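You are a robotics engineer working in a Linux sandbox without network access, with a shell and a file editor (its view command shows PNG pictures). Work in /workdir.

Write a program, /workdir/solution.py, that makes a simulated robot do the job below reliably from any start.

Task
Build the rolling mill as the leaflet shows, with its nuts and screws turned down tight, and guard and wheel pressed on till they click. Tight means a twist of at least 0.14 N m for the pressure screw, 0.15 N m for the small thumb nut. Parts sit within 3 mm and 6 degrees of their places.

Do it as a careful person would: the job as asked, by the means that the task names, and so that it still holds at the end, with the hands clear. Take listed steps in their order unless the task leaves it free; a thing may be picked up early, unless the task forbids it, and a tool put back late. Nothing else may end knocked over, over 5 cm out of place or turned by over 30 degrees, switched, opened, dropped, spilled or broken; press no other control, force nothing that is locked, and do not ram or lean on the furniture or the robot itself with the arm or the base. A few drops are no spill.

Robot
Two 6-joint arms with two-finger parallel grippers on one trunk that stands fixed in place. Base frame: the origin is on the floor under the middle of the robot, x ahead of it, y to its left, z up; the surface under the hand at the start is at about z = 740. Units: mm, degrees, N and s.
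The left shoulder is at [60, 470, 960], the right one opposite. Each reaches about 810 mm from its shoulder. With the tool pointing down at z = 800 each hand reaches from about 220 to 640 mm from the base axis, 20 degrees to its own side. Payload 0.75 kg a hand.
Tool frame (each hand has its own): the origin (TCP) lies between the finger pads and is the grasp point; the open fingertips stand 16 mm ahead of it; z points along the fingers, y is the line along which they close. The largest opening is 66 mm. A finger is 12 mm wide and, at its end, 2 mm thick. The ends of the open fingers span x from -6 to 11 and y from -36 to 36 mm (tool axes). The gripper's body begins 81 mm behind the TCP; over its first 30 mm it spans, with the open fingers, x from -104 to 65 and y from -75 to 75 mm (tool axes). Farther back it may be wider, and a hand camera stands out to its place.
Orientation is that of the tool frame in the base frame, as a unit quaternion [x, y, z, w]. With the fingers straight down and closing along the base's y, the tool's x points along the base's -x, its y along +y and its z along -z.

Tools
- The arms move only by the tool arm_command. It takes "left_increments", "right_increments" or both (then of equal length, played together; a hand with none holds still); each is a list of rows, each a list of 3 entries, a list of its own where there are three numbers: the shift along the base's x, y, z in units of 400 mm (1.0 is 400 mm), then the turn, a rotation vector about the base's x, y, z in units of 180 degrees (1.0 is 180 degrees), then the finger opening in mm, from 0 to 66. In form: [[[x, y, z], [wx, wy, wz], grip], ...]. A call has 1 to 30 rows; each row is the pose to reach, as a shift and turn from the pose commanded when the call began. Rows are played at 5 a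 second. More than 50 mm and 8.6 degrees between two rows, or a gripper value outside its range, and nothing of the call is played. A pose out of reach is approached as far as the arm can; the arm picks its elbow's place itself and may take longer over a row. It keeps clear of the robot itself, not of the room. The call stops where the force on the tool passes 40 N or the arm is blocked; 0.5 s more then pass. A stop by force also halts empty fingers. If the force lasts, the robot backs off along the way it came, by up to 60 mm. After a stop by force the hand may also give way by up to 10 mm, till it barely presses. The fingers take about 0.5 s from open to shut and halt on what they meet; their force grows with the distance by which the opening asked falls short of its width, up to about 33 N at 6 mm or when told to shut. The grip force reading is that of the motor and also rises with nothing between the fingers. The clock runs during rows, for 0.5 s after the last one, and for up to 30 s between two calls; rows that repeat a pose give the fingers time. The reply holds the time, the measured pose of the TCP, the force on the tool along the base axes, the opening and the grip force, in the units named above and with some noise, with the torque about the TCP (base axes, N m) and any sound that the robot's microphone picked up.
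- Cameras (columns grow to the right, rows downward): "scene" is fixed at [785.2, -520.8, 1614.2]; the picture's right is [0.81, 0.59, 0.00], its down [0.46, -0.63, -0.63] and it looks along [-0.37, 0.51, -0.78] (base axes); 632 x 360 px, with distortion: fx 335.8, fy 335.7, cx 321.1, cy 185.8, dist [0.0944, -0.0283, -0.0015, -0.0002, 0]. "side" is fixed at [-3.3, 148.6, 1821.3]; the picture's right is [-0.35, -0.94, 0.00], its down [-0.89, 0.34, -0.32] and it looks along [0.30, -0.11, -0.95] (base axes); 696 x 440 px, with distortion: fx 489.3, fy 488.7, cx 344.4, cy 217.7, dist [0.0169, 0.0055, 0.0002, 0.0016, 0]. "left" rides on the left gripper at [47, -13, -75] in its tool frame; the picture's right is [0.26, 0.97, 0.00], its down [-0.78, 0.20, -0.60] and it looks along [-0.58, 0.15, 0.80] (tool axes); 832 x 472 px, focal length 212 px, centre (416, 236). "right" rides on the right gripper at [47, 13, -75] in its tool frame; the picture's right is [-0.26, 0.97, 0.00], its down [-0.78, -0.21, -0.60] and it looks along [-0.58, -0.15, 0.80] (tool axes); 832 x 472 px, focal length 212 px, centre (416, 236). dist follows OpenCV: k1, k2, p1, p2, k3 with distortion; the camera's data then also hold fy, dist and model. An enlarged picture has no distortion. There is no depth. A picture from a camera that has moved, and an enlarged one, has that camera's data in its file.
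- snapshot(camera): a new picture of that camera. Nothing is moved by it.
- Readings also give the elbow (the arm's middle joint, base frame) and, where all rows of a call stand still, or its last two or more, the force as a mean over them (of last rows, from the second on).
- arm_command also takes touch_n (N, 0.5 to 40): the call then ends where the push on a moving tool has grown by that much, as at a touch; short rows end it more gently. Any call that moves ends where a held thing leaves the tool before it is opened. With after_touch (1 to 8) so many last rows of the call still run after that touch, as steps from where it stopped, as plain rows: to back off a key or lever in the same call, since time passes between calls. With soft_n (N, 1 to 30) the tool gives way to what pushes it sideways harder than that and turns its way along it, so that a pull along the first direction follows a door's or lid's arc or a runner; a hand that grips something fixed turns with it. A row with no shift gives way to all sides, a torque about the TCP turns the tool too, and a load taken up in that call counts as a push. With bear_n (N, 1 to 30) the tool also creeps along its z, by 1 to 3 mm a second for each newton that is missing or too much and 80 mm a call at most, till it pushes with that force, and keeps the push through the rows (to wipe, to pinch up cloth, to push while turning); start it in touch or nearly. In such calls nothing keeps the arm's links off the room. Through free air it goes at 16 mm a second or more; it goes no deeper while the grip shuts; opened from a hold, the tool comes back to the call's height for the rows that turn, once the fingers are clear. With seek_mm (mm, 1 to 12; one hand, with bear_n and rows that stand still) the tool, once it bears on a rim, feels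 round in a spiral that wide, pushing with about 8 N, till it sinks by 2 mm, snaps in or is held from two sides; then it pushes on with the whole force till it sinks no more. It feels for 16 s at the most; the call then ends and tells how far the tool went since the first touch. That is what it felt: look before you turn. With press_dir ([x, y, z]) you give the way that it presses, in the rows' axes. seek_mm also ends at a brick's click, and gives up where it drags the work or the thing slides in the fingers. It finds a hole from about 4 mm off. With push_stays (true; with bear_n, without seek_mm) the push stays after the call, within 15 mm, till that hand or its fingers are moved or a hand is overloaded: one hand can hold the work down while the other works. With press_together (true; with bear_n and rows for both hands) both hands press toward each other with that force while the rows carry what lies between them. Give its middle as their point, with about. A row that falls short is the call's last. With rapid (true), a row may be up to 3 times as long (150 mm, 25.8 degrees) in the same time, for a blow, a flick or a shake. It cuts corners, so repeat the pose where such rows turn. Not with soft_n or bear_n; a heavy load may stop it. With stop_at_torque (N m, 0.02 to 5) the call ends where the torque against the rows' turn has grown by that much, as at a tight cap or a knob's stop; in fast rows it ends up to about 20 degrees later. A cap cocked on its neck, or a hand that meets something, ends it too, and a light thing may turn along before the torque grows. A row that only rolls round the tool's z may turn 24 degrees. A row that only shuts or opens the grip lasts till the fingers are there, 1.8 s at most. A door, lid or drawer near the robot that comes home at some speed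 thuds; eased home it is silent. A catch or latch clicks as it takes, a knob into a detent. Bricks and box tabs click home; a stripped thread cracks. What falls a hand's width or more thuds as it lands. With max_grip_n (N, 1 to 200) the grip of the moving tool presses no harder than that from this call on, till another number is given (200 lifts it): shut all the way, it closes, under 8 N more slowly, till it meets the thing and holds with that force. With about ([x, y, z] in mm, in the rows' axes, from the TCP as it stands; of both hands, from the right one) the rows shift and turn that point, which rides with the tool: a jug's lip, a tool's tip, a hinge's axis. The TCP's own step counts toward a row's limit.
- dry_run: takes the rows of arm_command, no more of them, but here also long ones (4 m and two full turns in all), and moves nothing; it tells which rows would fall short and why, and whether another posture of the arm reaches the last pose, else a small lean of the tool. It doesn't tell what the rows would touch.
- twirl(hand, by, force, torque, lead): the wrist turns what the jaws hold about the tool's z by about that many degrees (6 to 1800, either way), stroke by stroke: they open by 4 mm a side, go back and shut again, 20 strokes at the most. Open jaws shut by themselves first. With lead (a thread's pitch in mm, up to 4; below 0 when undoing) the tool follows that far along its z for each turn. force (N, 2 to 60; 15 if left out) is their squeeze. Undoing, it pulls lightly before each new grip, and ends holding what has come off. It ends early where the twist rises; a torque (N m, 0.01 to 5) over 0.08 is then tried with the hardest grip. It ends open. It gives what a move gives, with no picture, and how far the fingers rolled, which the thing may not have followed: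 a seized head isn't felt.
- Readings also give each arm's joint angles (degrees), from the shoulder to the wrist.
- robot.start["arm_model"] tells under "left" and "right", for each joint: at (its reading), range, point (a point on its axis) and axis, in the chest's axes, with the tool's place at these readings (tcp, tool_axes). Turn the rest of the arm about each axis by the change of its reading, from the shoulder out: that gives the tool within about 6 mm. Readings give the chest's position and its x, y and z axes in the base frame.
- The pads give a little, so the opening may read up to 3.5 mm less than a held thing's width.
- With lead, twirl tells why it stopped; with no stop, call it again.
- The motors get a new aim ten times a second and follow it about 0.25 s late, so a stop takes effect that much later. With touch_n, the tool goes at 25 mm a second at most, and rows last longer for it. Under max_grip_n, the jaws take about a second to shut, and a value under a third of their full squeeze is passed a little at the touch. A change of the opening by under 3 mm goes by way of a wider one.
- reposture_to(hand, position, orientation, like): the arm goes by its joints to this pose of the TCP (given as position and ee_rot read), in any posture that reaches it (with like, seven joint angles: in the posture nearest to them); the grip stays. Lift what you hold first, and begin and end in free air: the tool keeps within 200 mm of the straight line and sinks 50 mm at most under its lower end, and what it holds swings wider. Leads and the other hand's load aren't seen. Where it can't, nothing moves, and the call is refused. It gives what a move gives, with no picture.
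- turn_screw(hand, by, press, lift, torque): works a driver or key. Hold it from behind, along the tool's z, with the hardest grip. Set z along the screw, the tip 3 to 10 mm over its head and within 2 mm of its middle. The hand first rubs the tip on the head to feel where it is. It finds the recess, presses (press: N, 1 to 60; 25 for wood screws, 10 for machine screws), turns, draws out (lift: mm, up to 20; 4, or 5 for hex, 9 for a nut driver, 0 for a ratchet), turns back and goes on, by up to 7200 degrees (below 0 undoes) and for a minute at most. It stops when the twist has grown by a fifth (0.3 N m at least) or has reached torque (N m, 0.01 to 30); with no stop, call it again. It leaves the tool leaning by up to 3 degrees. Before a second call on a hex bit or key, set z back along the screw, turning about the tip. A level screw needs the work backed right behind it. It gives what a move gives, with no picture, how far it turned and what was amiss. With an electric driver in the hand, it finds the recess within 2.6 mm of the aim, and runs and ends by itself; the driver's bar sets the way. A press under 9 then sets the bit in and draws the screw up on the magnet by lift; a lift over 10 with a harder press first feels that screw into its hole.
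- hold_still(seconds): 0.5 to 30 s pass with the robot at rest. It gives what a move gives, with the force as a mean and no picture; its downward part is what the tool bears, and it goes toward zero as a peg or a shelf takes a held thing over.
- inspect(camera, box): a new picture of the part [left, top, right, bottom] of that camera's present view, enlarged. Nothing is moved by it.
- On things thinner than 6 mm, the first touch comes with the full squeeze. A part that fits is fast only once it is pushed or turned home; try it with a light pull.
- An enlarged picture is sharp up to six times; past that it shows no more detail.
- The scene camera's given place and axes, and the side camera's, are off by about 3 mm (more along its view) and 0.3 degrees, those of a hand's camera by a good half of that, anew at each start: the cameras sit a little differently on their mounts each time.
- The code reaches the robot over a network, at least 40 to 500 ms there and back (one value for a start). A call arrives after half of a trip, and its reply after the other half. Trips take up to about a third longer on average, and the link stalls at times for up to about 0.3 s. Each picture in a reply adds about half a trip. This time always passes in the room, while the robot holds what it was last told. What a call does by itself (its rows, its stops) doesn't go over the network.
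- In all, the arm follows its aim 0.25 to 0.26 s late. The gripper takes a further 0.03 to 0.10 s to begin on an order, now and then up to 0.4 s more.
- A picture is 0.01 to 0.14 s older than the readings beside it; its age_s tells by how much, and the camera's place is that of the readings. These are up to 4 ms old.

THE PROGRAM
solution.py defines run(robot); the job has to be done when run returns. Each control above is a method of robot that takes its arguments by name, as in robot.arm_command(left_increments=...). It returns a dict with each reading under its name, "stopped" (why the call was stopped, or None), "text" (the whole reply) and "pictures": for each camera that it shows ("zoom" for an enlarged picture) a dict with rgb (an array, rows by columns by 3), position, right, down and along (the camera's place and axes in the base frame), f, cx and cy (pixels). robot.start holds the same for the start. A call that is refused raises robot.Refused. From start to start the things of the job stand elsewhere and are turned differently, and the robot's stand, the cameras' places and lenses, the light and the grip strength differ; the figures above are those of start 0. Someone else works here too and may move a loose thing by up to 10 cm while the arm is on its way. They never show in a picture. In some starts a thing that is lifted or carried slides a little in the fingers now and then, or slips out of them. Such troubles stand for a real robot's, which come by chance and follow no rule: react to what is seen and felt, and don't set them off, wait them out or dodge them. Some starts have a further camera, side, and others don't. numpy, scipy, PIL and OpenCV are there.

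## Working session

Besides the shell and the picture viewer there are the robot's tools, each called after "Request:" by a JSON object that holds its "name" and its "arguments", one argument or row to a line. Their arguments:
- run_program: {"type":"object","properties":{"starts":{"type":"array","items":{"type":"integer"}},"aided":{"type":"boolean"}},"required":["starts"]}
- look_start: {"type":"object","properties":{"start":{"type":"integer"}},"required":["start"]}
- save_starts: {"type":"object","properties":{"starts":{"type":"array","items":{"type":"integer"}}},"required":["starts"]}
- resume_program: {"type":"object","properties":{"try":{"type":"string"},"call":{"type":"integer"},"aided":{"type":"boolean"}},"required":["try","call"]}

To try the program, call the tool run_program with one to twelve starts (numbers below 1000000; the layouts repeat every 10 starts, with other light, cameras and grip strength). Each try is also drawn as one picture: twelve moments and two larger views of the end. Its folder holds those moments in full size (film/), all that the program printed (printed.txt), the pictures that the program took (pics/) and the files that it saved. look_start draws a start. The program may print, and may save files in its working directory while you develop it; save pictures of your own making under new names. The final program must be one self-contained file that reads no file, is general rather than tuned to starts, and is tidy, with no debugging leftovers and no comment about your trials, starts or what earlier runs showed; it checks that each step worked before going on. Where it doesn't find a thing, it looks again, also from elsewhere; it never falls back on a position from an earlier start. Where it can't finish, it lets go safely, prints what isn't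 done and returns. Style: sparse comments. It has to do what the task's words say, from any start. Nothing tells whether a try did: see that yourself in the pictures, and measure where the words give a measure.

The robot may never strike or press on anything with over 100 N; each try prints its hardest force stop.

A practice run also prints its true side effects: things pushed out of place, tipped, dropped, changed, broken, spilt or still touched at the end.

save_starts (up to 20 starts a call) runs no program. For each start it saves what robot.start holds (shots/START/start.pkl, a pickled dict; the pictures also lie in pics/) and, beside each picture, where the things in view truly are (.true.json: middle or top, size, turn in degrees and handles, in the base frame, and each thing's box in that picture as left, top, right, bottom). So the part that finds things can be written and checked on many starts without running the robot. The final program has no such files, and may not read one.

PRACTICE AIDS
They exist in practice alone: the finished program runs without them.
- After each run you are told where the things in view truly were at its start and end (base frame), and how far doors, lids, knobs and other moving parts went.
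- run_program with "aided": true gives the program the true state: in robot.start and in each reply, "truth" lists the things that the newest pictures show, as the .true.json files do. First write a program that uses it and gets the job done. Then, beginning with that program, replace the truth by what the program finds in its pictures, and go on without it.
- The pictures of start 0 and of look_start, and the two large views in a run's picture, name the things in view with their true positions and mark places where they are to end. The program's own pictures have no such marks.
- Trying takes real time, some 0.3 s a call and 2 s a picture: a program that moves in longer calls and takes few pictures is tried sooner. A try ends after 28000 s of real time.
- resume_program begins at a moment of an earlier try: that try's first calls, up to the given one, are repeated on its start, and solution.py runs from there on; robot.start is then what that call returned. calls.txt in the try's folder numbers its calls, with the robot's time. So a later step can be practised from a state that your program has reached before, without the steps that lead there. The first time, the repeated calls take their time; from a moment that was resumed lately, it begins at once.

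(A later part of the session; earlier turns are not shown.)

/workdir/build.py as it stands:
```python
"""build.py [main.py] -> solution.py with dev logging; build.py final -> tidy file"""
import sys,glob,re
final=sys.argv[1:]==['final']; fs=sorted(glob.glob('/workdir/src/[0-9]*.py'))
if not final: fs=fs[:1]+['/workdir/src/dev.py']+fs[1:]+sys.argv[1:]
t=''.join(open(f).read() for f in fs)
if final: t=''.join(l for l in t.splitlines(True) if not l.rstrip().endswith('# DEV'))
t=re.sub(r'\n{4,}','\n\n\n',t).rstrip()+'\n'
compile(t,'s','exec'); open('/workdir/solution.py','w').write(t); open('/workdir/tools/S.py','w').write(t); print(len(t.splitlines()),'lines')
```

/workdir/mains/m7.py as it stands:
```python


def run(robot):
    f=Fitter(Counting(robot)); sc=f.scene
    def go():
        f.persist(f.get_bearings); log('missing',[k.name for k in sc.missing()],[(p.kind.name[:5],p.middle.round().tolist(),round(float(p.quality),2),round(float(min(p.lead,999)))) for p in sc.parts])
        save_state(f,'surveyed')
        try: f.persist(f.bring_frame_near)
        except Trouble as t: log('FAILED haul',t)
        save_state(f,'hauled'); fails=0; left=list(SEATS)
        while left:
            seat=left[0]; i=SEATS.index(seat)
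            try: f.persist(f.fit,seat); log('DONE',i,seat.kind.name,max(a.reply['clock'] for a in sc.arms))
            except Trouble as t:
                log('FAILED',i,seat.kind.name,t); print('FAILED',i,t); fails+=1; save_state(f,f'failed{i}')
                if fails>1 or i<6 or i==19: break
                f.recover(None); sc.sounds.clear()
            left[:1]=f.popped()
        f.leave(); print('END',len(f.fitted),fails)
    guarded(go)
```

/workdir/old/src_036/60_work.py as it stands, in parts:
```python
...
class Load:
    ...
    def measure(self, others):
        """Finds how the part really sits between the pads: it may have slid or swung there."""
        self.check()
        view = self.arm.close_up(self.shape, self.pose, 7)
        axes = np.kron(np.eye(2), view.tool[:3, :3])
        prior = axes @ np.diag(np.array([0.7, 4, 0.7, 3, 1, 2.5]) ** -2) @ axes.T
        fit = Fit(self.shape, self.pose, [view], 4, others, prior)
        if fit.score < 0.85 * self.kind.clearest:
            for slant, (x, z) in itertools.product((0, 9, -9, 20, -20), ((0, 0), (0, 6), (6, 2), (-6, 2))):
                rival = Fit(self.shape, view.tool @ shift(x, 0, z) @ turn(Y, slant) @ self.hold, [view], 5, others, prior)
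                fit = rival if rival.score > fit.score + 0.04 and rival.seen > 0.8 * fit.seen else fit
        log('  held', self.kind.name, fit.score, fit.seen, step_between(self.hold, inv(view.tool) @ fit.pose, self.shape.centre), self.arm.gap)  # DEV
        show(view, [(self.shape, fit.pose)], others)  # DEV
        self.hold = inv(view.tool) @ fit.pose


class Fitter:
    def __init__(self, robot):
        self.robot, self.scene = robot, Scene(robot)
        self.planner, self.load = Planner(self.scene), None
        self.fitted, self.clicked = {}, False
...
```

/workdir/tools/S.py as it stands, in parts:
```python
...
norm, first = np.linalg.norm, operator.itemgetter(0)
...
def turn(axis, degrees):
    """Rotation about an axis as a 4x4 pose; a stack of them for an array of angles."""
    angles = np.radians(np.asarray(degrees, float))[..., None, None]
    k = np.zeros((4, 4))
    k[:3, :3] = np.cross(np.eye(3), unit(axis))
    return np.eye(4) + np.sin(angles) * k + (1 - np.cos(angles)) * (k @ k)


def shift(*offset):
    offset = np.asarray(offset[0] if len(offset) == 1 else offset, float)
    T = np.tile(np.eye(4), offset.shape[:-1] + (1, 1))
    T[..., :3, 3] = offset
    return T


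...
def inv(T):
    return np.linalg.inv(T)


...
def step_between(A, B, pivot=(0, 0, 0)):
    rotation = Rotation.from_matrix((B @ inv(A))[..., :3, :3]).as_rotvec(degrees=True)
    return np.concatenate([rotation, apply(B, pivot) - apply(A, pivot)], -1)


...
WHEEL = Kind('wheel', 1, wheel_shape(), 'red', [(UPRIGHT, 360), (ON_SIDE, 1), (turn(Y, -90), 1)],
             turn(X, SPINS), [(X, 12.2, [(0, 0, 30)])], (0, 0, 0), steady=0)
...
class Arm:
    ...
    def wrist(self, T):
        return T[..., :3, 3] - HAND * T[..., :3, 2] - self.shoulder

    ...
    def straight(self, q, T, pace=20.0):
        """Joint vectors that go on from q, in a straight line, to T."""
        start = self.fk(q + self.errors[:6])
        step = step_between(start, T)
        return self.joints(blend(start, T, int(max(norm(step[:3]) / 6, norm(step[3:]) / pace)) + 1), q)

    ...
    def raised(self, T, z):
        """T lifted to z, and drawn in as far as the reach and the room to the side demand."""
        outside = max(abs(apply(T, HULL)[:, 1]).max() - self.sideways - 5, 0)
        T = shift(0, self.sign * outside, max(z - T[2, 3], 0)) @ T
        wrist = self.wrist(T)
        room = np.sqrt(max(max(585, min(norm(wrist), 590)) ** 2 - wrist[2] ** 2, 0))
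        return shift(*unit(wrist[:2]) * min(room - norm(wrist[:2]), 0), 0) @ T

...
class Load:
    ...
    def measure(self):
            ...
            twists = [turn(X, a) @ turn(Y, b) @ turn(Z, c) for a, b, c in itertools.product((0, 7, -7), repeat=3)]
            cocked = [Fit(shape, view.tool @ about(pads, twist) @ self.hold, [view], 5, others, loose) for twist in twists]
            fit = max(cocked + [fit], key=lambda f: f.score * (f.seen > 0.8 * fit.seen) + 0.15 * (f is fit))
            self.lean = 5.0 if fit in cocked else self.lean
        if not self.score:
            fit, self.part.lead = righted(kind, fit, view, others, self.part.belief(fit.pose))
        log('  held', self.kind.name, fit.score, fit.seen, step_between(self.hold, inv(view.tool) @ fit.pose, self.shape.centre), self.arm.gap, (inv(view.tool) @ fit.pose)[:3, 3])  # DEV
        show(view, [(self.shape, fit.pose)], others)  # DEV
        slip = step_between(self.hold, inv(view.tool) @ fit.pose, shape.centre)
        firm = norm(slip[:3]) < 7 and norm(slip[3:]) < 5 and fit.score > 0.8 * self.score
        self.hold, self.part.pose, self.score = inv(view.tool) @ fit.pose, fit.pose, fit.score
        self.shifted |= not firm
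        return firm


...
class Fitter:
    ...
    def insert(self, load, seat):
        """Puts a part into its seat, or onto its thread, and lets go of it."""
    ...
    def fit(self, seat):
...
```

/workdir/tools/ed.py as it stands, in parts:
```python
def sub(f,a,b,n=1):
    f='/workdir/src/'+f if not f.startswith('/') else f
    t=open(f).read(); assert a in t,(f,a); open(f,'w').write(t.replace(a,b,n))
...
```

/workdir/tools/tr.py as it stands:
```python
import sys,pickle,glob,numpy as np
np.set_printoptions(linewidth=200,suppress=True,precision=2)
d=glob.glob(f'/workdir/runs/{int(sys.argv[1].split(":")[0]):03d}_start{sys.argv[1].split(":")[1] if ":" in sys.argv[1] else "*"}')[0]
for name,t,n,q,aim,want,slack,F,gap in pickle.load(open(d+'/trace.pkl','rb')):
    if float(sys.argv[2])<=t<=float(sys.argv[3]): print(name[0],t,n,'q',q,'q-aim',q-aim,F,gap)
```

```bash
cd /workdir; tools/T 45 69; n=$(grep -n "^DONE 2" runs/045_start69/log.txt | cut -d: -f1); W=150 G='creep\|righted\|home\|spot\|rec ' tools/P 45 69 $n 2000 | head -150
```

```text
<42:0@0> <145:1@0> <190:2@0> 222:STOP right 694.70 row 4 : the force on the tool passed its limit at 40 N (the readings are from after the stop) [-1.7 -4.7 -0.
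223:TROUBLE the right arm met something on its way
290:STOP right 829.30 row 4 : the force on the tool passed its limit at 40 N (the readings are from after the stop) [ -4.5 -11.6 1
291:TROUBLE the right arm met something on its way
416:SOUND 1076.60 heard: snap
<419:19@0> 
DONE 2 x 0
route wheel 5.06 right seat 568.60
 examine wheel 0.77 [0.78 0.98 0. 1.] [-0.1 -0.67 0.03 -0.62 -1.95 0.78]
 [o033]pick right wheel [616.05 -258.11 795.14] cost 0.93 2.55 1.62 tilt 39.40 open 24.20 12.20 askew 0 lead 114.15
 gap 11.60 [-15.8 -7.8 2.6]
 held wheel 0.72 1.00 [0.76 0.15 0.64 0.76 -1.17 0.65] 11.60 [-24.81 -1.02 41.02]
 [o034] frame 0.66 0.23 [-0.21 0.09 -0.48 2.6 0.44 1.14]
 [o035] [o036] engage wheel (0, 0) depth 9 early 0.00
 held wheel 0.73 1.00 [0.03 -1.19 0.04 0.06 0.01 -0.11] 11.60 [-24.75 -1.01 40.91]
 [o037] within wheel in 8.08 short 6.92 < 9.70 aside 0.46 [-4.77 5.04 -0.11] [4.6 17.4 -9.9] False
RESULT (0, 0) True
 held wheel 0.73 1.00 [-0.12 -8.92 -0.17 1.43 0.1 1.66] 11.60 [-23.32 -0.91 42.57]
 [o038] held wheel 0.73 1.00 [0.05 -8.07 -0.06 -0. -0. 0.01] 11.60 [-23.33 -0.91 42.58]
 [o039]STOP right 694.70 stopped in row 4 (right hand): the force on the tool passed its limit at 40 N (the readings are from after the stop); the commanded 
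TROUBLE the right arm met something on its way
 settle [0.55 -0.21 0.33 0.73 2.49 6.82] [0.1 0.27 -0.23 0.57 -0.5 3.23] 698.10
 held wheel 0.76 1.00 [0.1 -0.28 0.02 0.17 -0.05 0.05] 11.60 [-23.16 -0.96 42.63]
 [o040]set down wheel [-0.08 -0.35 0.38 0.9 1.39 0.5] [4.3 3. 7.1]
 examine wheel 0.80 [0.8 0.98 0. 1.] [0.16 -0.91 -0.33 -3.85 -2.04 -0.22]
 [o041]route wheel 7.90 right seat 722.50
 examine wheel 0.76 [0.77 0.98 0. 1.] [-0.04 -0.56 -0.09 -0.17 0.83 0.2]
 [o042]pick right wheel [613.22 -258. 795.62] cost 0.00 2.60 5.30 tilt 11.22 open 24.20 12.20 askew 0 lead 100.01
 gap 11.60 [-8.3 -2.8 1.8]
 held wheel 0.78 0.82 [-0.83 0.44 -0.26 -0.53 -0.03 -0.59] 11.60 [-29.38 0.17 39.23]
 [o043] frame 0.83 0.21 [-0.16 -0.02 -0.17 0.39 -0.29 1.44]
 [o044] [o045] engage wheel (-2.5, 0) depth 9 early 0.00
 held wheel 0.78 0.93 [2.04 -0.31 1.21 -0.11 -1.63 0.45] 11.60 [-29.46 -1.46 39.63]
 [o046] within wheel in 0.85 short 14.15 < 9.70 aside 3.46 [-10.64 9.55 2.79] [5.5 26.2 -11.8] False
 held wheel 0.74 0.95 [1.06 0.58 0.83 -0.11 -0.98 0.27] 11.60 [-29.55 -2.44 39.88]
 [o047] within wheel in 0.27 short 14.73 < 9.70 aside 7.05 [-10.87 10.12 6.78] [-4.5 -10.5 3.1] False
 held wheel 0.80 0.95 [-0.04 0.04 -0.46 1.09 0.3 0.85] 11.60 [-28.47 -2.14 40.74]
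 [o048] within wheel in 7.56 short 7.44 < 9.70 aside 1.82 [-4.02 6.35 1.49] [-6.6 -23. 4.] False
RESULT (-2.5, 0) True
 held wheel 0.78 0.95 [-0.2 -0.08 0.07 -0.01 0.03 0.07] 11.60 [-28.48 -2.11 40.82]
 [o049] frame 0.81 0.22 [-0.14 -0.01 -0.23 0.84 -0.25 1.38]
 [o050] [o051] engage wheel (0, 2) depth 9 early 0.00
 held wheel 0.78 0.95 [-0.2 -0.02 -0.14 -0.04 0.17 0.01] 11.60 [-28.52 -1.94 40.83]
 [o052] within wheel in 8.37 short 6.63 < 9.70 aside 3.16 [-2.53 6.54 2.18] [5.1 16.7 -8.5] False
 held wheel 0.79 0.95 [0.09 -8.88 -0.3 -0.3 0.03 0.3] 11.60 [-28.83 -1.91 41.13]
 [o053] within wheel in 10.41 short 4.59 < 9.70 aside 1.71 [-1.66 4.6 0.29] [-7. -24.4 3.8] False
RESULT (0, 2) True
 held wheel 0.78 0.95 [-0.04 -0.39 0.01 0.04 0.01 -0.26] 11.60 [-28.79 -1.89 40.87]
 [o054]STOP right 829.30 stopped in row 4 (right hand): the force on the tool passed its limit at 40 N (the readings are from after the stop); the commanded 
TROUBLE the right arm met something on its way
 settle [1.11 -0.4 0.38 1.72 4.91 13.74] [0.59 0.39 -0.36 0.95 0.65 3.74] 832.80
 held wheel 0.75 0.94 [-0.31 -0.27 -0.12 0.27 0.28 -0.07] 11.60 [-28.51 -1.61 40.82]
 [o055]set down wheel [0.09 -0.57 -0.41 1.98 -0.26 -1.3] [2.6 1. 5.6]
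 examine wheel 0.79 [0.79 0.99 0. 1.] [-0.31 1.64 0.19 1.88 0.16 1.37]
 [o056]route wheel 9.11 right seat 858.40
 examine wheel 0.79 [0.8 0.98 0. 1.] [0.24 -0.86 0.13 0.22 -0.43 -0.36]
 [o057]pick right wheel [617.6 -258.76 795.72] cost 0.96 2.61 5.56 tilt 26.01 open 24.20 12.20 askew 0 lead 102.93
 gap 11.60 [-11.1 -4.1 2.5]
 held wheel 0.70 1.00 [0.91 0.84 0.34 0.67 -1.09 0.28] 11.60 [-13.44 -1.22 49.01]
 [o058] frame 0.70 0.28 [-0.03 0.06 -0.17 1.13 0.12 1.56]
 [o059] [o060] engage wheel (-1.5, 0) depth 9 early 0.00
 held wheel 0.76 0.87 [-1.51 1.48 -0.58 0.37 1.12 0.68] 11.60 [-13.05 -0.1 49.66]
 [o061] within wheel in 2.66 short 12.34 < 9.70 aside 3.13 [-10.22 7.53 -0.97] [5.5 21.7 -11.2] False
 held wheel 0.75 0.86 [-0.32 0.52 0.01 1.93 0.23 0.47] 11.90 [-11.12 0.13 50.13]
 [o062] within wheel in 6.01 short 8.99 < 9.70 aside 1.84 [-7.2 5.7 -0.08] [-2.1 -11.7 1.5] False
RESULT (-1.5, 0) True
 settle [-0.59 -0.54 0.41 -0.53 0.6 3.17] [-0.12 0.09 0.1 -1.46 0.59 -1.46] 919.90
 held wheel 0.77 0.86 [0.05 0.4 -0. 0.08 -0.03 0.05] 11.60 [-11.04 0.09 50.17]
 [o063] frame 0.72 0.29 [-0.04 0.02 -0.14 0.86 0.38 1.4]
 [o064] [o065] engage wheel (0, -2) depth 9 early 0.00
 held wheel 0.75 0.80 [-1.19 0.52 -0.49 0.25 0.95 0.21] 11.90 [-10.77 1.04 50.36]
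 [o066] within wheel in 3.64 short 11.36 < 9.70 aside 2.91 [-9.37 6.95 1.1] [-0.6 -2.7 -6.8] False
 held wheel 0.75 0.86 [0.97 0.96 0.35 2.17 -0.75 0.73] 11.60 [-8.61 0.29 51.11]
 [o067] within wheel in 8.46 short 6.54 < 9.70 aside 1.07 [-4.13 5.08 -1.06] [-6.1 -23.6 3.3] False
RESULT (0, -2) True
 held wheel 0.77 0.86 [0.03 0.47 0.01 0.02 -0.04 0.04] 11.60 [-8.59 0.24 51.15]
 [o068] frame 0.72 0.29 [-0.07 0.02 -0.09 0.88 0.04 1.63]
 [o069] [o070] engage wheel (3.5, 0) depth 9 early 0.00
 held wheel 0.74 0.86 [0.08 -0.54 0.04 0.09 -0.05 -0.06] 11.60 [-8.51 0.2 51.09]
 [o071] within wheel in 4.14 short 10.86 < 9.70 aside 2.00 [-5.86 9.26 -1.34] [1. 10.8 -10.3] False
 held wheel 0.70 1.00 [1.52 0.2 0.5 2.58 -1.13 0.36] 11.60 [-5.94 -0.93 51.48]
 [o072] within wheel in 6.87 short 8.13 < 9.70 aside 1.89 [-3.86 7.37 -0.58] [-7.5 -27.3 4.2] False
RESULT (3.5, 0) True
 held wheel 0.71 1.00 [0.03 0.28 0.01 0. -0.02 -0.03] 11.60 [-5.94 -0.95 51.46]
 [o073] held wheel 0.75 1.00 [0.03 8.6 0.2 0.17 -0.13 0.3] 11.60 [-5.77 -1.07 51.76]
 [o074]set down wheel [-0.03 -0.15 0.01 -0.23 0.88 0.01] [1.4 0.5 7.5]
 examine wheel 0.78 [0.79 0.98 0. 1.] [0.07 2.95 0.1 0.97 -1.1 -0.16]
 [o075]route wheel 11.89 right seat 1005.00
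 examine wheel 0.77 [0.77 0.99 0. 1.] [-0.1 -2.84 -0.11 -0.05 0.28 -0.12]
 [o076]pick right wheel [618.42 -258.73 795.49] cost 0.00 2.60 9.30 tilt 11.06 open 24.20 12.20 askew 0 lead 98.04
 gap 11.60 [-10.7 -4.1 1.5]
 held wheel 0.79 0.85 [-0.7 -0.29 0.03 -0.29 -0.05 -0.15] 11.60 [-23.94 -0.05 43.47]
 [o077] frame 0.82 0.21 [-0.15 0. -0.13 0.46 -0.3 1.5]
 [o078] [o079] engage wheel (0, 0) depth 9 early 0.00
 held wheel 0.80 0.94 [1.9 0.18 1.17 -0.16 -1.62 0.39] 11.60 [-24.08 -1.67 43.82]
 [o080] within wheel in 2.45 short 12.55 < 9.70 aside 0.95 [-8.39 9.34 0.84] [6.3 25.2 -13.1] False
 held wheel 0.82 0.95 [0.6 -0.22 0.4 0.24 -0.5 0.37] 11.60 [-23.83 -2.17 44.18]
 [o081] within wheel in 6.87 short 8.13 < 9.70 aside 1.56 [-4.46 6.88 1.17] [-6.4 -22. 5.1] False
 press [0.12 0.02 0.29 -2.27 0.92 1.13] [5.6 23.4 -12.2] 11.60
 press [0.15 0.14 0.62 -3.88 1.56 1.1] [6.7 23.7 -13.] 11.60
 press [0.2 0.1 0.8 -5.08 2.69 1.08] [6.6 26.4 -12.9] 11.60
 press [0.29 0.14 0.86 -6.08 3.53 1.27] [6.9 26.1 -13.1] 11.60
SOUND 1076.60 heard: snap
 press [0.28 -0.03 0.97 -6.88 4.08 1.55] [6.4 26.6 -13.6] 11.60
 snapped True [0.52 0.17 1.17 -0.49 -4.98 1.47] [6.5 26.4 -11.5]
DONE 19 x 0
SAVED end clock 1091.50 call 564
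```

```bash
cd /workdir; python3 tools/tr.py 45:69 684 699 | cut -c1-200; python3 tools/tr.py 45:69 822 833 | cut -c1-200; sed -n '/def travel/,/def park/p' src/40_scene.py
```

```text
r 690.0 15 q [ 76.11  62.81  51.88 -60.61  32.67  79.85] q-aim [-0.09  0.77  0.93  0.54  0.35 -0.23] [ -4.5 -20.7   6.2] 11.6
r 694.7 15 q [ 76.15  61.47  52.47 -56.38  34.71  74.98] q-aim [  1.31  -2.01   9.58 -16.79  -4.3   16.42] [-1.7 -4.7 -0.2] 11.6
r 697.1 8 q [ 76.08  56.87  52.5  -51.74  36.7   69.02] q-aim [-0.07  2.71 -0.49  0.18 -0.39 -0.46] [ 2.6  8.9 -9.8] 11.6
r 824.4 7 q [ 75.92  63.28  48.2  -75.97  35.7  -90.35] q-aim [-0.15  0.74  0.99  0.56  0.27  0.09] [ -5.5 -22.6   4.6] 11.6
r 829.3 12 q [ 76.11  62.48  48.69 -71.29  36.75 -95.31] q-aim [  0.77  -2.43   8.36 -12.26  -0.03  11.71] [ -4.5 -11.6   1.1] 11.6
r 831.7 8 q [  75.99   58.22   47.12  -65.63   37.96 -102.77] q-aim [-0.12  2.87 -1.46  0.76 -0.35 -1.28] [ 5.3 29.8 -9.1] 11.6
    def travel(self, arm, T, terrain=None, opening=None, rest=1):
        """Rises, crosses at the lowest height that is clear, and comes down to T."""
        terrain, load = terrain or self.terrain(), self.load
        if self.busy is not arm:
            self.park(self.busy)
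            self.busy = arm
        points, clearance = hand_points(max(arm.gap, opening or 0)), 16
        if load and load.arm is arm:
            points, clearance = np.r_[points, apply(load.hold, load.shape.corners)], 20 + 14 * load.kind.heavy
        arm.bound_for, end = T, arm.joints(T)
        least = TABLE + (75 + 20 * len(arm.mishaps)) * (norm(T[:2, 3] - arm.goal[:2, 3]) > 120)
        for z in np.arange(min(arm.goal[2, 3], T[2, 3]), TABLE + 360, 12):
            up, down = arm.straight(arm.want, arm.raised(arm.goal, z), 25), arm.straight(end, arm.raised(T, z), 25)
            across = arm.fk(np.linspace(up[-1], down[-1], 30) + arm.errors[:6])
            if terrain.room(across, points, 14).min() > clearance and apply(across, points)[..., 2].min() > least:
                break
        path = [up, arm.sweep(up[-1], down[-1]), down[-2::-1], [end]]
        arm.grip, arm.trim = arm.grip if opening is None else opening, np.zeros(6)
        if not arm.play(np.concatenate(path), rest):
            raise Trouble(f'the {arm.name} arm met something on its way')
        if rest > 2:
            arm.settle()

    def park(self, arm):
```

```bash
cd /workdir; cat > /tmp/e.py <<'E'
import sys; sys.path.insert(0,'/workdir/tools')
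from ed import *
sub('40_scene.py',"""            up, down = arm.straight(arm.want, arm.raised(arm.goal, z), 25), arm.straight(end, arm.raised(T, z), 25)
""","""            up, down = (arm.straight(q, arm.raised(pose, z), 25 if norm(arm.wrist(pose)) < 540 else 12)
                        for q, pose in ((arm.want, arm.goal), (end, T)))
""")
sub('60_work.py',"""        slip = step_between(self.hold, inv(view.tool) @ fit.pose, shape.centre)
        firm = norm(slip[:3]) < 7 and norm(slip[3:]) < 5 and fit.score > 0.8 * self.score
        self.hold, self.part.pose, self.score = inv(view.tool) @ fit.pose, fit.pose, fit.score
""","""        hold = inv(view.tool) @ fit.pose
        if kind is WHEEL:
            hold = hold @ turn(X, step_between(inv(self.hold) @ hold, np.eye(4))[0])
        slip = step_between(self.hold, hold, shape.centre)
        firm = norm(slip[:3]) < 7 and norm(slip[3:]) < 5 and fit.score > 0.8 * self.score
        self.hold, self.part.pose, self.score = hold, view.tool @ hold, fit.score
""")
E
python3 /tmp/e.py; python3 build.py mains/m7.py; python3 tools/lint.py; sed -n '/^def step_between/,/^def /p;/^def righted/,/^def /p' solution.py; cd tools; python3 -c "
from S import *
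A=shift(1,2,3)@turn(Y,40)@turn(Z,20); h=A@turn(X,9)@turn(Y,2)
h2=h@turn(X,step_between(inv(A)@h,np.eye(4))[0]); print(step_between(np.eye(4),inv(A)@h2))"; timeout 500 python3 mock.py 038_start44/hauled "[0,8,11,12,13,19]" | tail
```

```text
2746 lines
attribute? holds items 2691
def step_between(A, B, pivot=(0, 0, 0)):
    rotation = Rotation.from_matrix((B @ inv(A))[..., :3, :3]).as_rotvec(degrees=True)
    return np.concatenate([rotation, apply(B, pivot) - apply(A, pivot)], -1)


def blend(A, B, count):
def righted(kind, fit, view, others, belief=0.0):
    """The fit or that of its lookalike, whichever has more to show for itself, and by how much."""
    if kind not in LOOKALIKES:
        return fit, np.inf
    rival = Fit(kind.shape, fit.pose @ LOOKALIKES[kind][0], [view], 2, others)
    lead = fit.evidence - rival.evidence + belief
    log('   righted', kind.name, fit.evidence - rival.evidence, belief)  # DEV
    return fit if lead >= 0 else rival, abs(lead)


def likeness(kind, fit, view, mask, others, in_sight=0.85):
[0.   1.98 0.31 0.   0.   0.  ]
route feed table 5.4 right seat 61.1
done 8 92
route yoke 1.1 right seat 92.4
done 11 121
route yoke 2.2 right seat 120.9
done 12 147
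route nut 1.5 right seat 147.3
done 13 174
route wheel 2.9 right seat 174.2
done 19 208
```

```bash
cd /workdir; rm -rf old/src_045; cp -r src old/src_046; python3 build.py mains/m7.py
```

```text
2746 lines
```

Request:
{"name": "run_program", "arguments": {
  "starts": [68,70,72,76]
}}

```text
start 68: the program ran to its end; ended at 2117 s after 1358 calls; force stops 0; side effects: none; picture: runs/046_start68/film.png
truly, at the start (base frame, mm): mill frame middle [500.0, 56.0, 810.0], turned -118.0 degrees; long roller middle [522.0, 289.0, 773.0], turned 0.0 degrees; short roller middle [585.0, 303.0, 773.0], turned 0.0 degrees; half bearing middle [345.0, 30.0, 748.0], turned -144.0 degrees; double bearing middle [534.0, 445.0, 756.0], turned -77.0 degrees; half bearing middle [456.0, 359.0, 757.0], turned -90.0 degrees; feed table middle [524.0, -113.0, 782.0], turned 109.0 degrees; cheek yoke middle [451.0, -250.0, 765.0], turned -69.0 degrees; half bearing middle [318.0, 147.0, 748.0], turned -12.0 degrees; double bearing middle [316.0, -43.0, 756.0], turned -59.0 degrees; half bearing middle [384.0, 359.0, 757.0], turned -90.0 degrees; feed table middle [571.0, -405.0, 773.0], turned -67.0 degrees; cheek yoke middle [386.0, -408.0, 749.0], turned -124.0 degrees; pressure screw middle [301.0, -235.0, 770.0], turned -166.0 degrees; small thumb nut middle [399.0, -129.0, 756.0], turned 73.0 degrees; small thumb nut middle [326.0, 86.0, 747.0], turned -149.0 degrees
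truly, at the end (base frame, mm): mill frame middle [376.0, 85.0, 810.0], turned -92.0 degrees; long roller middle [375.0, 68.0, 799.0], turned -2.0 degrees; short roller middle [376.0, 80.0, 832.0], turned -2.0 degrees; half bearing middle [374.0, 28.0, 792.0], turned -92.0 degrees; double bearing middle [374.0, 28.0, 816.0], turned -92.0 degrees; half bearing middle [374.0, 28.0, 841.0], turned 88.0 degrees; feed table middle [317.0, 76.0, 789.0], turned 88.0 degrees; cheek yoke middle [376.0, 119.0, 863.0], turned -92.0 degrees; half bearing middle [376.0, 119.0, 792.0], turned 88.0 degrees; double bearing middle [377.0, 119.0, 816.0], turned 88.0 degrees; half bearing middle [377.0, 119.0, 841.0], turned -91.0 degrees; feed table middle [433.0, 72.0, 789.0], turned 88.0 degrees; cheek yoke middle [374.0, 29.0, 863.0], turned 88.0 degrees; pressure screw middle [376.0, 119.0, 880.0], turned 116.0 degrees; small thumb nut middle [340.0, 29.0, 875.0], turned 42.0 degrees; small thumb nut middle [408.0, 27.0, 875.0], turned 172.0 degrees
END 20 0

start 70: the program ran to its end; ended at 2226 s after 1459 calls; force stops 0; side effects: none; picture: runs/046_start70/film.png
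truly, at the start (base frame, mm): mill frame middle [461.0, 80.0, 810.0], turned 145.0 degrees; long roller middle [509.0, 310.0, 773.0], turned 0.0 degrees; short roller middle [572.0, 324.0, 773.0], turned 0.0 degrees; half bearing middle [308.0, 93.0, 748.0], turned 89.0 degrees; double bearing middle [305.0, 309.0, 756.0], turned 80.0 degrees; half bearing middle [443.0, 380.0, 757.0], turned -90.0 degrees; feed table middle [491.0, -158.0, 782.0], turned -84.0 degrees; cheek yoke middle [440.0, -267.0, 766.0], turned -90.0 degrees; half bearing middle [329.0, 247.0, 753.0], turned 180.0 degrees; double bearing middle [334.0, 489.0, 756.0], turned -56.0 degrees; half bearing middle [371.0, 380.0, 757.0], turned -90.0 degrees; feed table middle [438.0, -407.0, 773.0], turned 33.0 degrees; cheek yoke middle [440.0, -319.0, 766.0], turned -90.0 degrees; pressure screw middle [313.0, -259.0, 770.0], turned 175.0 degrees; small thumb nut middle [382.0, -188.0, 756.0], turned 75.0 degrees; small thumb nut middle [364.0, -448.0, 747.0], turned 85.0 degrees
truly, at the end (base frame, mm): mill frame middle [403.0, 97.0, 810.0], turned 177.0 degrees; long roller middle [385.0, 98.0, 799.0], turned -92.0 degrees; short roller middle [397.0, 97.0, 832.0], turned 87.0 degrees; half bearing middle [346.0, 99.0, 792.0], turned -2.0 degrees; double bearing middle [345.0, 99.0, 816.0], turned -3.0 degrees; half bearing middle [345.0, 99.0, 841.0], turned 177.0 degrees; feed table middle [394.0, 155.0, 789.0], turned 177.0 degrees; cheek yoke middle [345.0, 100.0, 863.0], turned -3.0 degrees; double bearing middle [437.0, 95.0, 816.0], turned 177.0 degrees; half bearing middle [437.0, 95.0, 841.0], turned -3.0 degrees; feed table middle [388.0, 40.0, 789.0], turned 177.0 degrees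; cheek yoke middle [437.0, 96.0, 863.0], turned -3.0 degrees; pressure screw middle [345.0, 100.0, 880.0], turned -96.0 degrees; small thumb nut middle [435.0, 61.0, 875.0], turned 13.0 degrees; small thumb nut middle [438.0, 129.0, 875.0], turned -155.0 degrees; pressure screw middle [437.0, 96.0, 880.0], turned -145.0 degrees
END 20 0

start 72: the program ran to its end; ended at 2361 s after 1344 calls; force stops 0; side effects: none; picture: runs/046_start72/film.png
truly, at the start (base frame, mm): mill frame middle [526.0, 96.0, 810.0], turned -95.0 degrees; long roller middle [509.0, 310.0, 773.0], turned 0.0 degrees; short roller middle [572.0, 324.0, 773.0], turned 0.0 degrees; half bearing middle [665.0, 345.0, 748.0], turned 151.0 degrees; double bearing middle [465.0, 456.0, 752.0], turned 78.0 degrees; half bearing middle [443.0, 380.0, 757.0], turned -90.0 degrees; feed table middle [497.0, -150.0, 782.0], turned 15.0 degrees; cheek yoke middle [470.0, -67.0, 749.0], turned -89.0 degrees; half bearing middle [394.0, 121.0, 748.0], turned 62.0 degrees; double bearing middle [352.0, 286.0, 765.0], turned -163.0 degrees; half bearing middle [371.0, 380.0, 757.0], turned -90.0 degrees; feed table middle [327.0, -386.0, 773.0], turned -94.0 degrees; cheek yoke middle [434.0, -367.0, 749.0], turned 104.0 degrees; pressure screw middle [560.0, -48.0, 770.0], turned -111.0 degrees; small thumb nut middle [339.0, 159.0, 747.0], turned 166.0 degrees; small thumb nut middle [664.0, -184.0, 747.0], turned -125.0 degrees
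truly, at the end (base frame, mm): mill frame middle [362.0, 37.0, 810.0], turned -87.0 degrees; long roller middle [362.0, 19.0, 799.0], turned 3.0 degrees; short roller middle [362.0, 31.0, 832.0], turned 3.0 degrees; half bearing middle [360.0, 71.0, 792.0], turned 93.0 degrees; double bearing middle [360.0, 71.0, 816.0], turned 93.0 degrees; half bearing middle [364.0, -20.0, 841.0], turned 93.0 degrees; feed table middle [304.0, 22.0, 789.0], turned -87.0 degrees; cheek yoke middle [359.0, 70.0, 863.0], turned -87.0 degrees; half bearing middle [364.0, -21.0, 792.0], turned -87.0 degrees; double bearing middle [364.0, -21.0, 816.0], turned 93.0 degrees; half bearing middle [360.0, 71.0, 841.0], turned 93.0 degrees; feed table middle [420.0, 28.0, 789.0], turned -87.0 degrees; cheek yoke middle [364.0, -21.0, 863.0], turned 93.0 degrees; pressure screw middle [359.0, 70.0, 880.0], turned -94.0 degrees; small thumb nut middle [394.0, 72.0, 875.0], turned 177.0 degrees; small thumb nut middle [326.0, 69.0, 875.0], turned -141.0 degrees
END 20 0

start 76: the program ran to its end; ended at 2401 s after 1296 calls; force stops 0; side effects: none; picture: runs/046_start76/film.png
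truly, at the start (base frame, mm): mill frame middle [398.0, -74.0, 810.0], turned 90.0 degrees; long roller middle [519.0, 212.0, 773.0], turned -2.0 degrees; short roller middle [583.0, 224.0, 773.0], turned -2.0 degrees; half bearing middle [411.0, 129.0, 757.0], turned 173.0 degrees; double bearing middle [407.0, 203.0, 765.0], turned -123.0 degrees; half bearing middle [456.0, 285.0, 757.0], turned -92.0 degrees; feed table middle [483.0, -261.0, 782.0], turned 47.0 degrees; cheek yoke middle [608.0, -229.0, 758.0], turned -173.0 degrees; half bearing middle [511.0, 335.0, 754.0], turned 161.0 degrees; double bearing middle [304.0, 53.0, 756.0], turned -26.0 degrees; half bearing middle [384.0, 287.0, 757.0], turned -92.0 degrees; feed table middle [565.0, -87.0, 773.0], turned -71.0 degrees; cheek yoke middle [367.0, -420.0, 758.0], turned -111.0 degrees; pressure screw middle [294.0, -347.0, 770.0], turned 147.0 degrees; small thumb nut middle [650.0, -328.0, 747.0], turned 149.0 degrees; small thumb nut middle [483.0, -417.0, 756.0], turned 91.0 degrees
truly, at the end (base frame, mm): mill frame middle [360.0, -15.0, 810.0], turned 100.0 degrees; long roller middle [357.0, 3.0, 799.0], turned -169.0 degrees; short roller middle [359.0, -11.0, 832.0], turned 11.0 degrees; half bearing middle [366.0, -48.0, 841.0], turned 101.0 degrees; double bearing middle [349.0, 41.0, 816.0], turned -79.0 degrees; half bearing middle [349.0, 41.0, 841.0], turned 101.0 degrees; feed table middle [415.0, 7.0, 789.0], turned 100.0 degrees; cheek yoke middle [350.0, 42.0, 863.0], turned 101.0 degrees; half bearing middle [349.0, 42.0, 792.0], turned -79.0 degrees; double bearing middle [366.0, -48.0, 816.0], turned -79.0 degrees; half bearing middle [367.0, -48.0, 792.0], turned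 101.0 degrees; feed table middle [301.0, -14.0, 789.0], turned -79.0 degrees; cheek yoke middle [366.0, -48.0, 863.0], turned -80.0 degrees; pressure screw middle [366.0, -48.0, 880.0], turned 130.0 degrees; small thumb nut middle [400.0, -42.0, 875.0], turned 162.0 degrees; small thumb nut middle [316.0, 35.0, 875.0], turned 145.0 degrees
END 20 0
```

```bash
cd /workdir; for s in 68 70 72 76; do echo "== $s"; tools/T 46 $s; grep "twists" runs/046_start$s/log.txt | awk '{print $(NF-3),$(NF-2),$(NF-1),$NF}' | tr '\n' '|'; echo; done; ls runs/046_start68 | grep -v "^o[0-9]"; ls runs/046_start68/film
```

```text
== 68
138:haul 91.46 stay [353.99] (([47.04]), ([374., 77.]), -91, ['half bearing', 'half bearing', 'nut'], [[[0.8, 0.0, -0.6], [-45.5, 
235:haul 34.58 stay [48.58] None
<278:0@359> <313:1@407> <362:2@459> 367:lost double bearing [525.72 447.55 761.39]
368:TROUBLE the double bearing is not where it was
369:lost nut [462.97 438.12 742.49]
<451:3@531> <500:4@589> <539:5@633> <577:6@683> <618:7@730> <666:8@820> <700:9@865> 772:SOUND 968.30 heard: snap
<775:10@974> <857:11@1068> <932:12@1173> <988:13@1319> <1038:14@1461> <1092:15@1614> <1144:16@1760> <1201:17@1914> <1259:18@2064> 1285:SOUND 2105.90 heard: snap
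<1288:19@2111> 
0.01 0.3 0.3 ]|0.27 0.08 0.21 0.34]|0.2 0.11 0.19 0.34]|0.22 0.1 0.18 0.36]|0.28 0.33 0.11 0.46]|twists [0.22 0.32 0.47]|
== 70
139:haul 91.29 stay [277.7] (([79.19]), ([374., 88.]), 109, ['half bearing'], [[[0.0, 0.6, -0.8], [45.5, -31.0, 62.0]], [[0.0, -0.
140:lost half bearing [313.04 90.14 752.87]
141:TROUBLE the half bearing is not where it was
150:haul 91.69 stay [277.7] (([78.97]), ([396., 99.]), -179, ['half bearing'], [[[0.0, 0.6, -0.8], [45.5, -31.0, 62.0]], [[0.0, -0
195:haul 65.52 stay [79.52] None
<243:0@316> <281:1@366> <331:2@423> <376:3@480> <411:4@523> 426:STOP left 546.60 row 8 : the held thing left the tool [0.1 1.2 1.1]
427:TROUBLE the short roller is not in the fingers
428:lost short roller [573.72 328.58 828.99]
<512:5@621> <548:6@669> <581:7@711> 599:STOP right 735.20 row 7 : the held thing left the tool [2.5 1.8 1.5]
600:TROUBLE the feed table is not in the fingers
601:lost feed table [ 499.79 -154.98 824.1 ]
<702:8@826> <760:9@924> 765:TROUBLE there is no grasp for the guard
832:SOUND 1026.20 heard: snap
<835:10@1033> <887:11@1093> <966:12@1172> <1065:13@1358> <1135:14@1531> <1195:15@1691> <1248:16@1867> <1298:17@2013> <1347:18@2154> 1385:SOUND 2214.80 heard: snap
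<1388:19@2221> 
0.22 0.11 0.25 0.32]|0.19 0.18 0.3 0.28]|0.2 0.13 0.12 0.29]|0.06 0.22 0.29 0.25]|0.38 0.26 0.18 0.29]|0.2 0.2 0.31 0.45]|
== 72
156:haul 77.19 stay [358.01] (([44.06]), ([363., 22.]), -85, ['guard', 'half bearing'], [[[0.8, 0.0, -0.6], [-45.5, -31.0, 78.0]],
225:haul 34.06 stay [48.06] None
<273:0@408> <314:1@467> <366:2@529> <404:3@588> <457:4@679> <493:5@727> <529:6@784> <569:7@847> <633:8@963> <668:9@1022> 741:SOUND 1143.50 heard: snap
<744:10@1150> <783:11@1207> <847:12@1304> <912:13@1458> <963:14@1610> <1024:15@1770> <1091:16@1955> <1141:17@2109> <1203:18@2303> 1229:SOUND 2347.80 heard: snap
<1232:19@2355> 
twists [0.31 0.4 ]|0.29 0.2 0.18 0.34]|0.27 0.2 0.2 0.33]|0.25 0.16 0.3 ]|[0.22 0.3 0.46 0.53]|0.07 0.13 0.12 0.14]| twists [0.31 0.39] twists [0.31 0.39]|
== 76
146:haul 53.17 stay [150.99] (([40.29]), ([352., 0.]), 99, ['double bearing'], [[[-0.8, 0.0, -0.6], [45.5, -31.0, 62.0]], [[0.0, -
191:haul 26.89 stay [40.89] None
202:TROUBLE there is no grasp for the half bearing
<254:0@394> <321:1@507> <368:2@580> <400:3@637> <442:4@699> <483:5@768> <521:6@834> 534:TROUBLE there is no grasp for the half bearing
<599:7@961> <630:8@1012> <673:9@1067> 717:SOUND 1132.00 heard: snap
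<719:10@1138> <760:11@1188> <800:12@1238> <854:13@1408> <935:14@1615> <988:15@1770> <1058:16@1979> <1114:17@2152> <1167:18@2304> 1205:SOUND 2386.00 heard: snap
<1208:19@2392> 
0.25 0.13 0.13 0.26]|0.08 0.25 0.34 0.28]|0.25 0.38 0.3 ]|0.26 0.17 0.12 0.27]|twists [0.29 0.31 0.68]|[0.14 0.22 0.36 0.47]|
calls.txt
end.pkl
film
film.png
hauled.pkl
log.txt
pics
printed.txt
solution.py
surveyed.pkl
trace.pkl
00_0s.png
01_53s.png
02_107s.png
03_184s.png
04_295s.png
05_460s.png
06_749s.png
07_927s.png
08_1145s.png
09_1411s.png
10_1741s.png
11_2117s.png
```

```bash
cd /workdir; python3 - <<'E'
import cv2,glob,numpy as np
ims=[]
for s in (68,70,72,76):
    im=cv2.imread(f'runs/046_start{s}/film.png'); print(im.shape); ims.append(im)
h=ims[0].shape[0]
E
for s in 68 70 72 76; do cat runs/046_start$s/printed.txt; done; tail -5 runs/046_start68/calls.txt | cut -c1-200
```

```text
(1000, 1280, 3)
(1000, 1280, 3)
(1000, 1280, 3)
(1000, 1280, 3)
END 20 0
END 20 0
END 20 0
END 20 0
1354 2108.0 s arm_command
1355 2110.1 s arm_command
1356 2111.3 s arm_command
1357 2114.2 s arm_command
1358 2117.1 s arm_command
```

View /workdir/runs/046_start70/film.png

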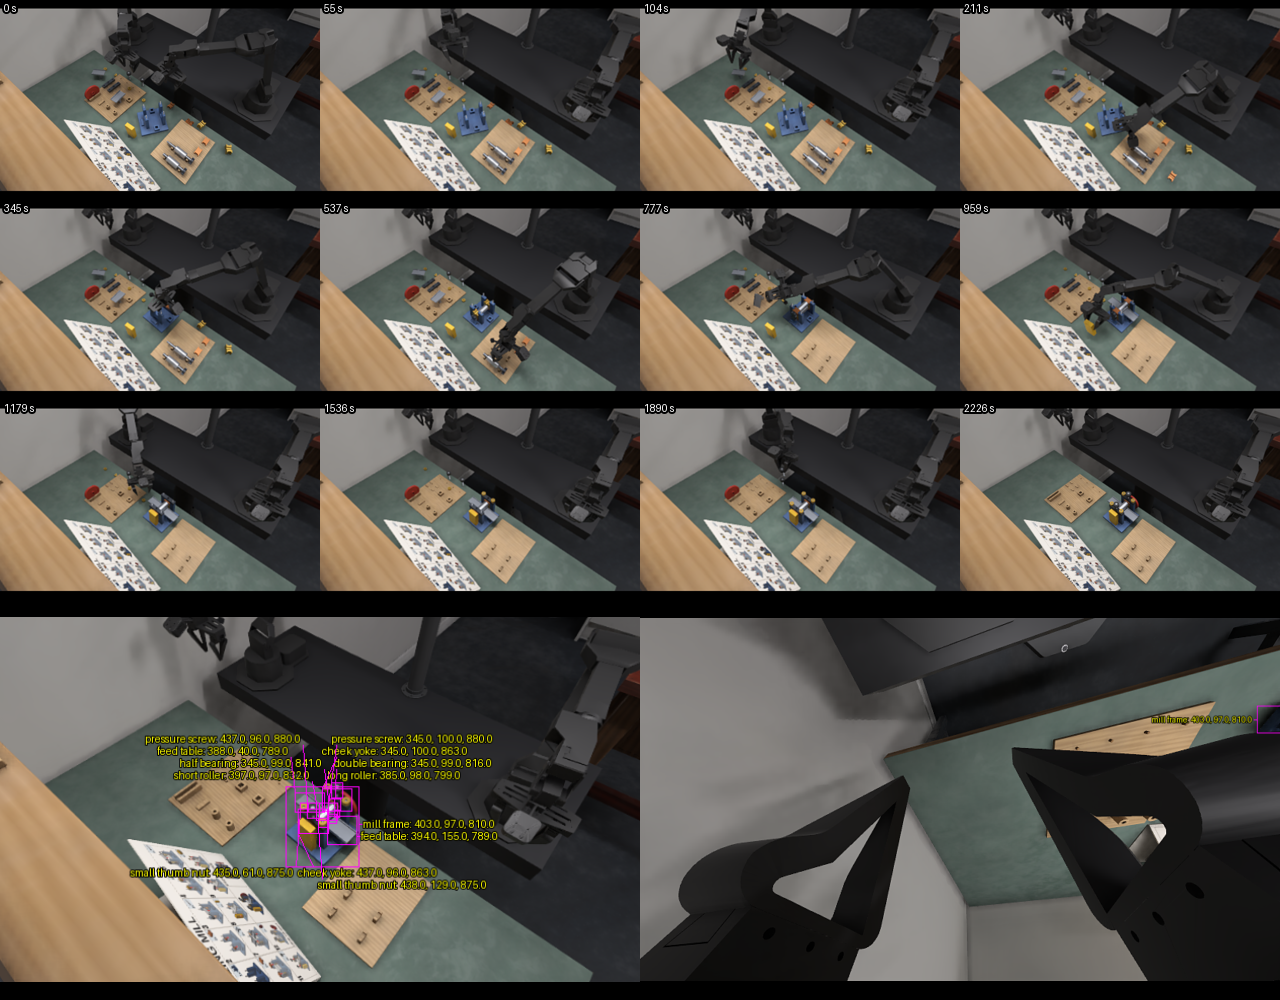

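```bash
cd /workdir; for s in 68 70 72 76; do echo "== $s"; grep "twists" runs/046_start$s/log.txt | cut -c1-200; done; grep "stroke" runs/046_start72/log.txt | tail -22 | cut -c1-130
```

```text
== 68
 twists [0.32 0.28 0.2 0.01 0.3 0.3 ]
 twists [0.24 0.32 0.27 0.08 0.21 0.34]
 twists [0.18 0.07 0.25 0.34 0.2 0.11 0.19 0.34]
 twists [0.31 0.27 0.22 0.1 0.18 0.36]
 twists [0.16 0.2 0.28 0.33 0.11 0.46]
 twists [0.22 0.32 0.47]
== 70
 twists [0.28 0.26 0.22 0.11 0.25 0.32]
 twists [0.15 0.29 0.23 0.15 0.05 0.17 0.26 0.22 0.19 0.18 0.3 0.28]
 twists [0.11 0.26 0.27 0.15 0.07 0.16 0.27 0.2 0.13 0.12 0.29]
 twists [0.16 0.14 0.1 0.15 0.23 0.18 0.11 0.07 0.14 0.27 0.17 0.09 0.14 0.3 0.2 0.2 0.06 0.22 0.29 0.25]
 twists [0.22 0.3 0.38 0.26 0.18 0.29]
 twists [0.18 0.25 0.2 0.2 0.31 0.45]
== 72
 twists [0.31 0.4 ]
 twists [0.39 0.29 0.2 0.18 0.34]
 twists [0.35 0.27 0.2 0.2 0.33]
 twists [0.19 0.29 0.29 0.25 0.16 0.3 ]
 twists [0.22 0.3 0.46 0.53]
 twists [0.07 0.1 0.12 0.11 0.13 0.1 0.12 0.07 0.13 0.12 0.14]
 twists [0.31 0.39]
== 76
 twists [0.21 0.23 0.29 0.27 0.25 0.13 0.13 0.26]
 twists [0.22 0.29 0.19 0.08 0.25 0.34 0.28]
 twists [0.21 0.25 0.38 0.3 ]
 twists [0.17 0.08 0.22 0.38 0.23 0.17 0.18 0.26 0.26 0.17 0.12 0.27]
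 twists [0.29 0.31 0.68]
 twists [0.14 0.22 0.36 0.47]
  stroke 6.5 turns 0.9 1869.40 q7 -164.13 gap 21.80 F [-2.4 2. 7.2] T 0.02 off [-1.47 0.46 7.56] lag -0.87
  stroke 5.5 turns 1.8 1880.30 q7 -164.40 gap 21.80 F [-4.6 5.2 -1. ] T 0.05 off [-0.81 -0.28 7.79] lag -0.60
  stroke 4.5 turns 2.7 1892.50 q7 -164.39 gap 21.60 F [ 1.5 -3.6 -2. ] T 0.06 off [-1.14 0.3 3.34] lag -0.61
  stroke 3.5 turns 3.7 1903.00 q7 -164.14 gap 21.40 F [-0.6 0.1 -0.1] T 0.04 off [-0.98 0.08 2.75] lag -0.86
  stroke 2.5 turns 4.6 1913.60 q7 -164.79 gap 21.40 F [-3.1 2.7 0. ] T 0.05 off [-0.49 -0.04 2.65] lag -0.21
  stroke 1.5 turns 5.5 1924.00 q7 -164.17 gap 21.40 F [-0.8 -0.7 1.7] T 0.02 off [-0.43 -0.12 2.34] lag -0.83
  stroke 0.5 turns 6.0 1933.70 q7 -28.49 gap 21.80 F [-0.2 4.2 0.6] T -0.07 off [ 0.05 -0.52 2.33] lag 0.00
  stroke 7.8 turns 0.9 2025.10 q7 164.81 gap 27.80 F [0. 0.4 4.5] T 0.06 off [ 0.69 -0.3 9.29] lag 0.19
  stroke 6.5 turns 1.8 2037.10 q7 164.36 gap 28.10 F [-0.5 -0.8 -3.3] T 0.03 off [0.8 0.26 5.44] lag 0.64
  stroke 5.3 turns 2.7 2047.80 q7 164.71 gap 28.10 F [ 0.1 -1.1 -0.1] T 0.03 off [0.89 0.46 3.93] lag 0.29
  stroke 4.1 turns 3.7 2058.50 q7 164.22 gap 27.90 F [-3.2 -3. -0.2] T 0.05 off [ 0.53 -0.48 2.3 ] lag 0.78
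  stroke 2.8 turns 4.6 2069.30 q7 164.27 gap 27.90 F [-1.2 -1.5 0.4] T 0.05 off [ 0.25 -0.59 0.92] lag 0.73
  stroke 1.6 turns 5.5 2080.40 q7 164.34 gap 27.90 F [4.7 6.3 1.5] T 0.00 off [0.58 0.35 1.84] lag 0.66
  stroke 0.4 turns 6.0 2090.60 q7 29.19 gap 28.10 F [2.8 3.6 0.7] T -0.11 off [-0.25 -1.15 2.55] lag 0.00
  stroke 7.8 turns 0.9 2192.30 q7 -164.46 gap 27.90 F [ 0.5 -2.9 4. ] T 0.04 off [-0.69 -1.51 10.55] lag -0.54
  stroke 6.5 turns 1.8 2205.00 q7 -164.58 gap 27.80 F [-1.3 -0.4 -2.2] T 0.08 off [-1.42 -1.1 8.5 ] lag -0.42
  stroke 5.3 turns 2.7 2217.70 q7 -164.68 gap 27.80 F [ 3.2 -6.8 -0.8] T 0.04 off [-0.97 -1.43 7.2 ] lag -0.32
  stroke 4.1 turns 3.7 2230.50 q7 -164.52 gap 27.80 F [ 0.6 -4. 1.3] T 0.00 off [-2.78 -0.25 5.48] lag -0.48
  stroke 2.8 turns 4.6 2243.80 q7 -164.41 gap 27.80 F [ 4.8 -10.5 4.9] T 0.09 off [-2.78 -0.24 3.07] lag -0.59
  stroke 1.6 turns 4.8 2253.70 q7 89.36 gap 27.80 F [-1. 1.1 -1.2] T -0.03 off [ 2.68 -0.29 2.55] lag 0.00
  stroke 0.4 turns 5.7 2282.00 q7 -164.33 gap 28.50 F [ 2.6 -4.2 0.2] T 0.08 off [-2. -0.59 -0.27] lag -0.67
  stroke 0.0 turns 6.0 2290.70 q7 58.99 gap 28.50 F [ 1. -1.5 1. ] T -0.20 off [ 2.22 -2.08 0.08] lag 0.00
```

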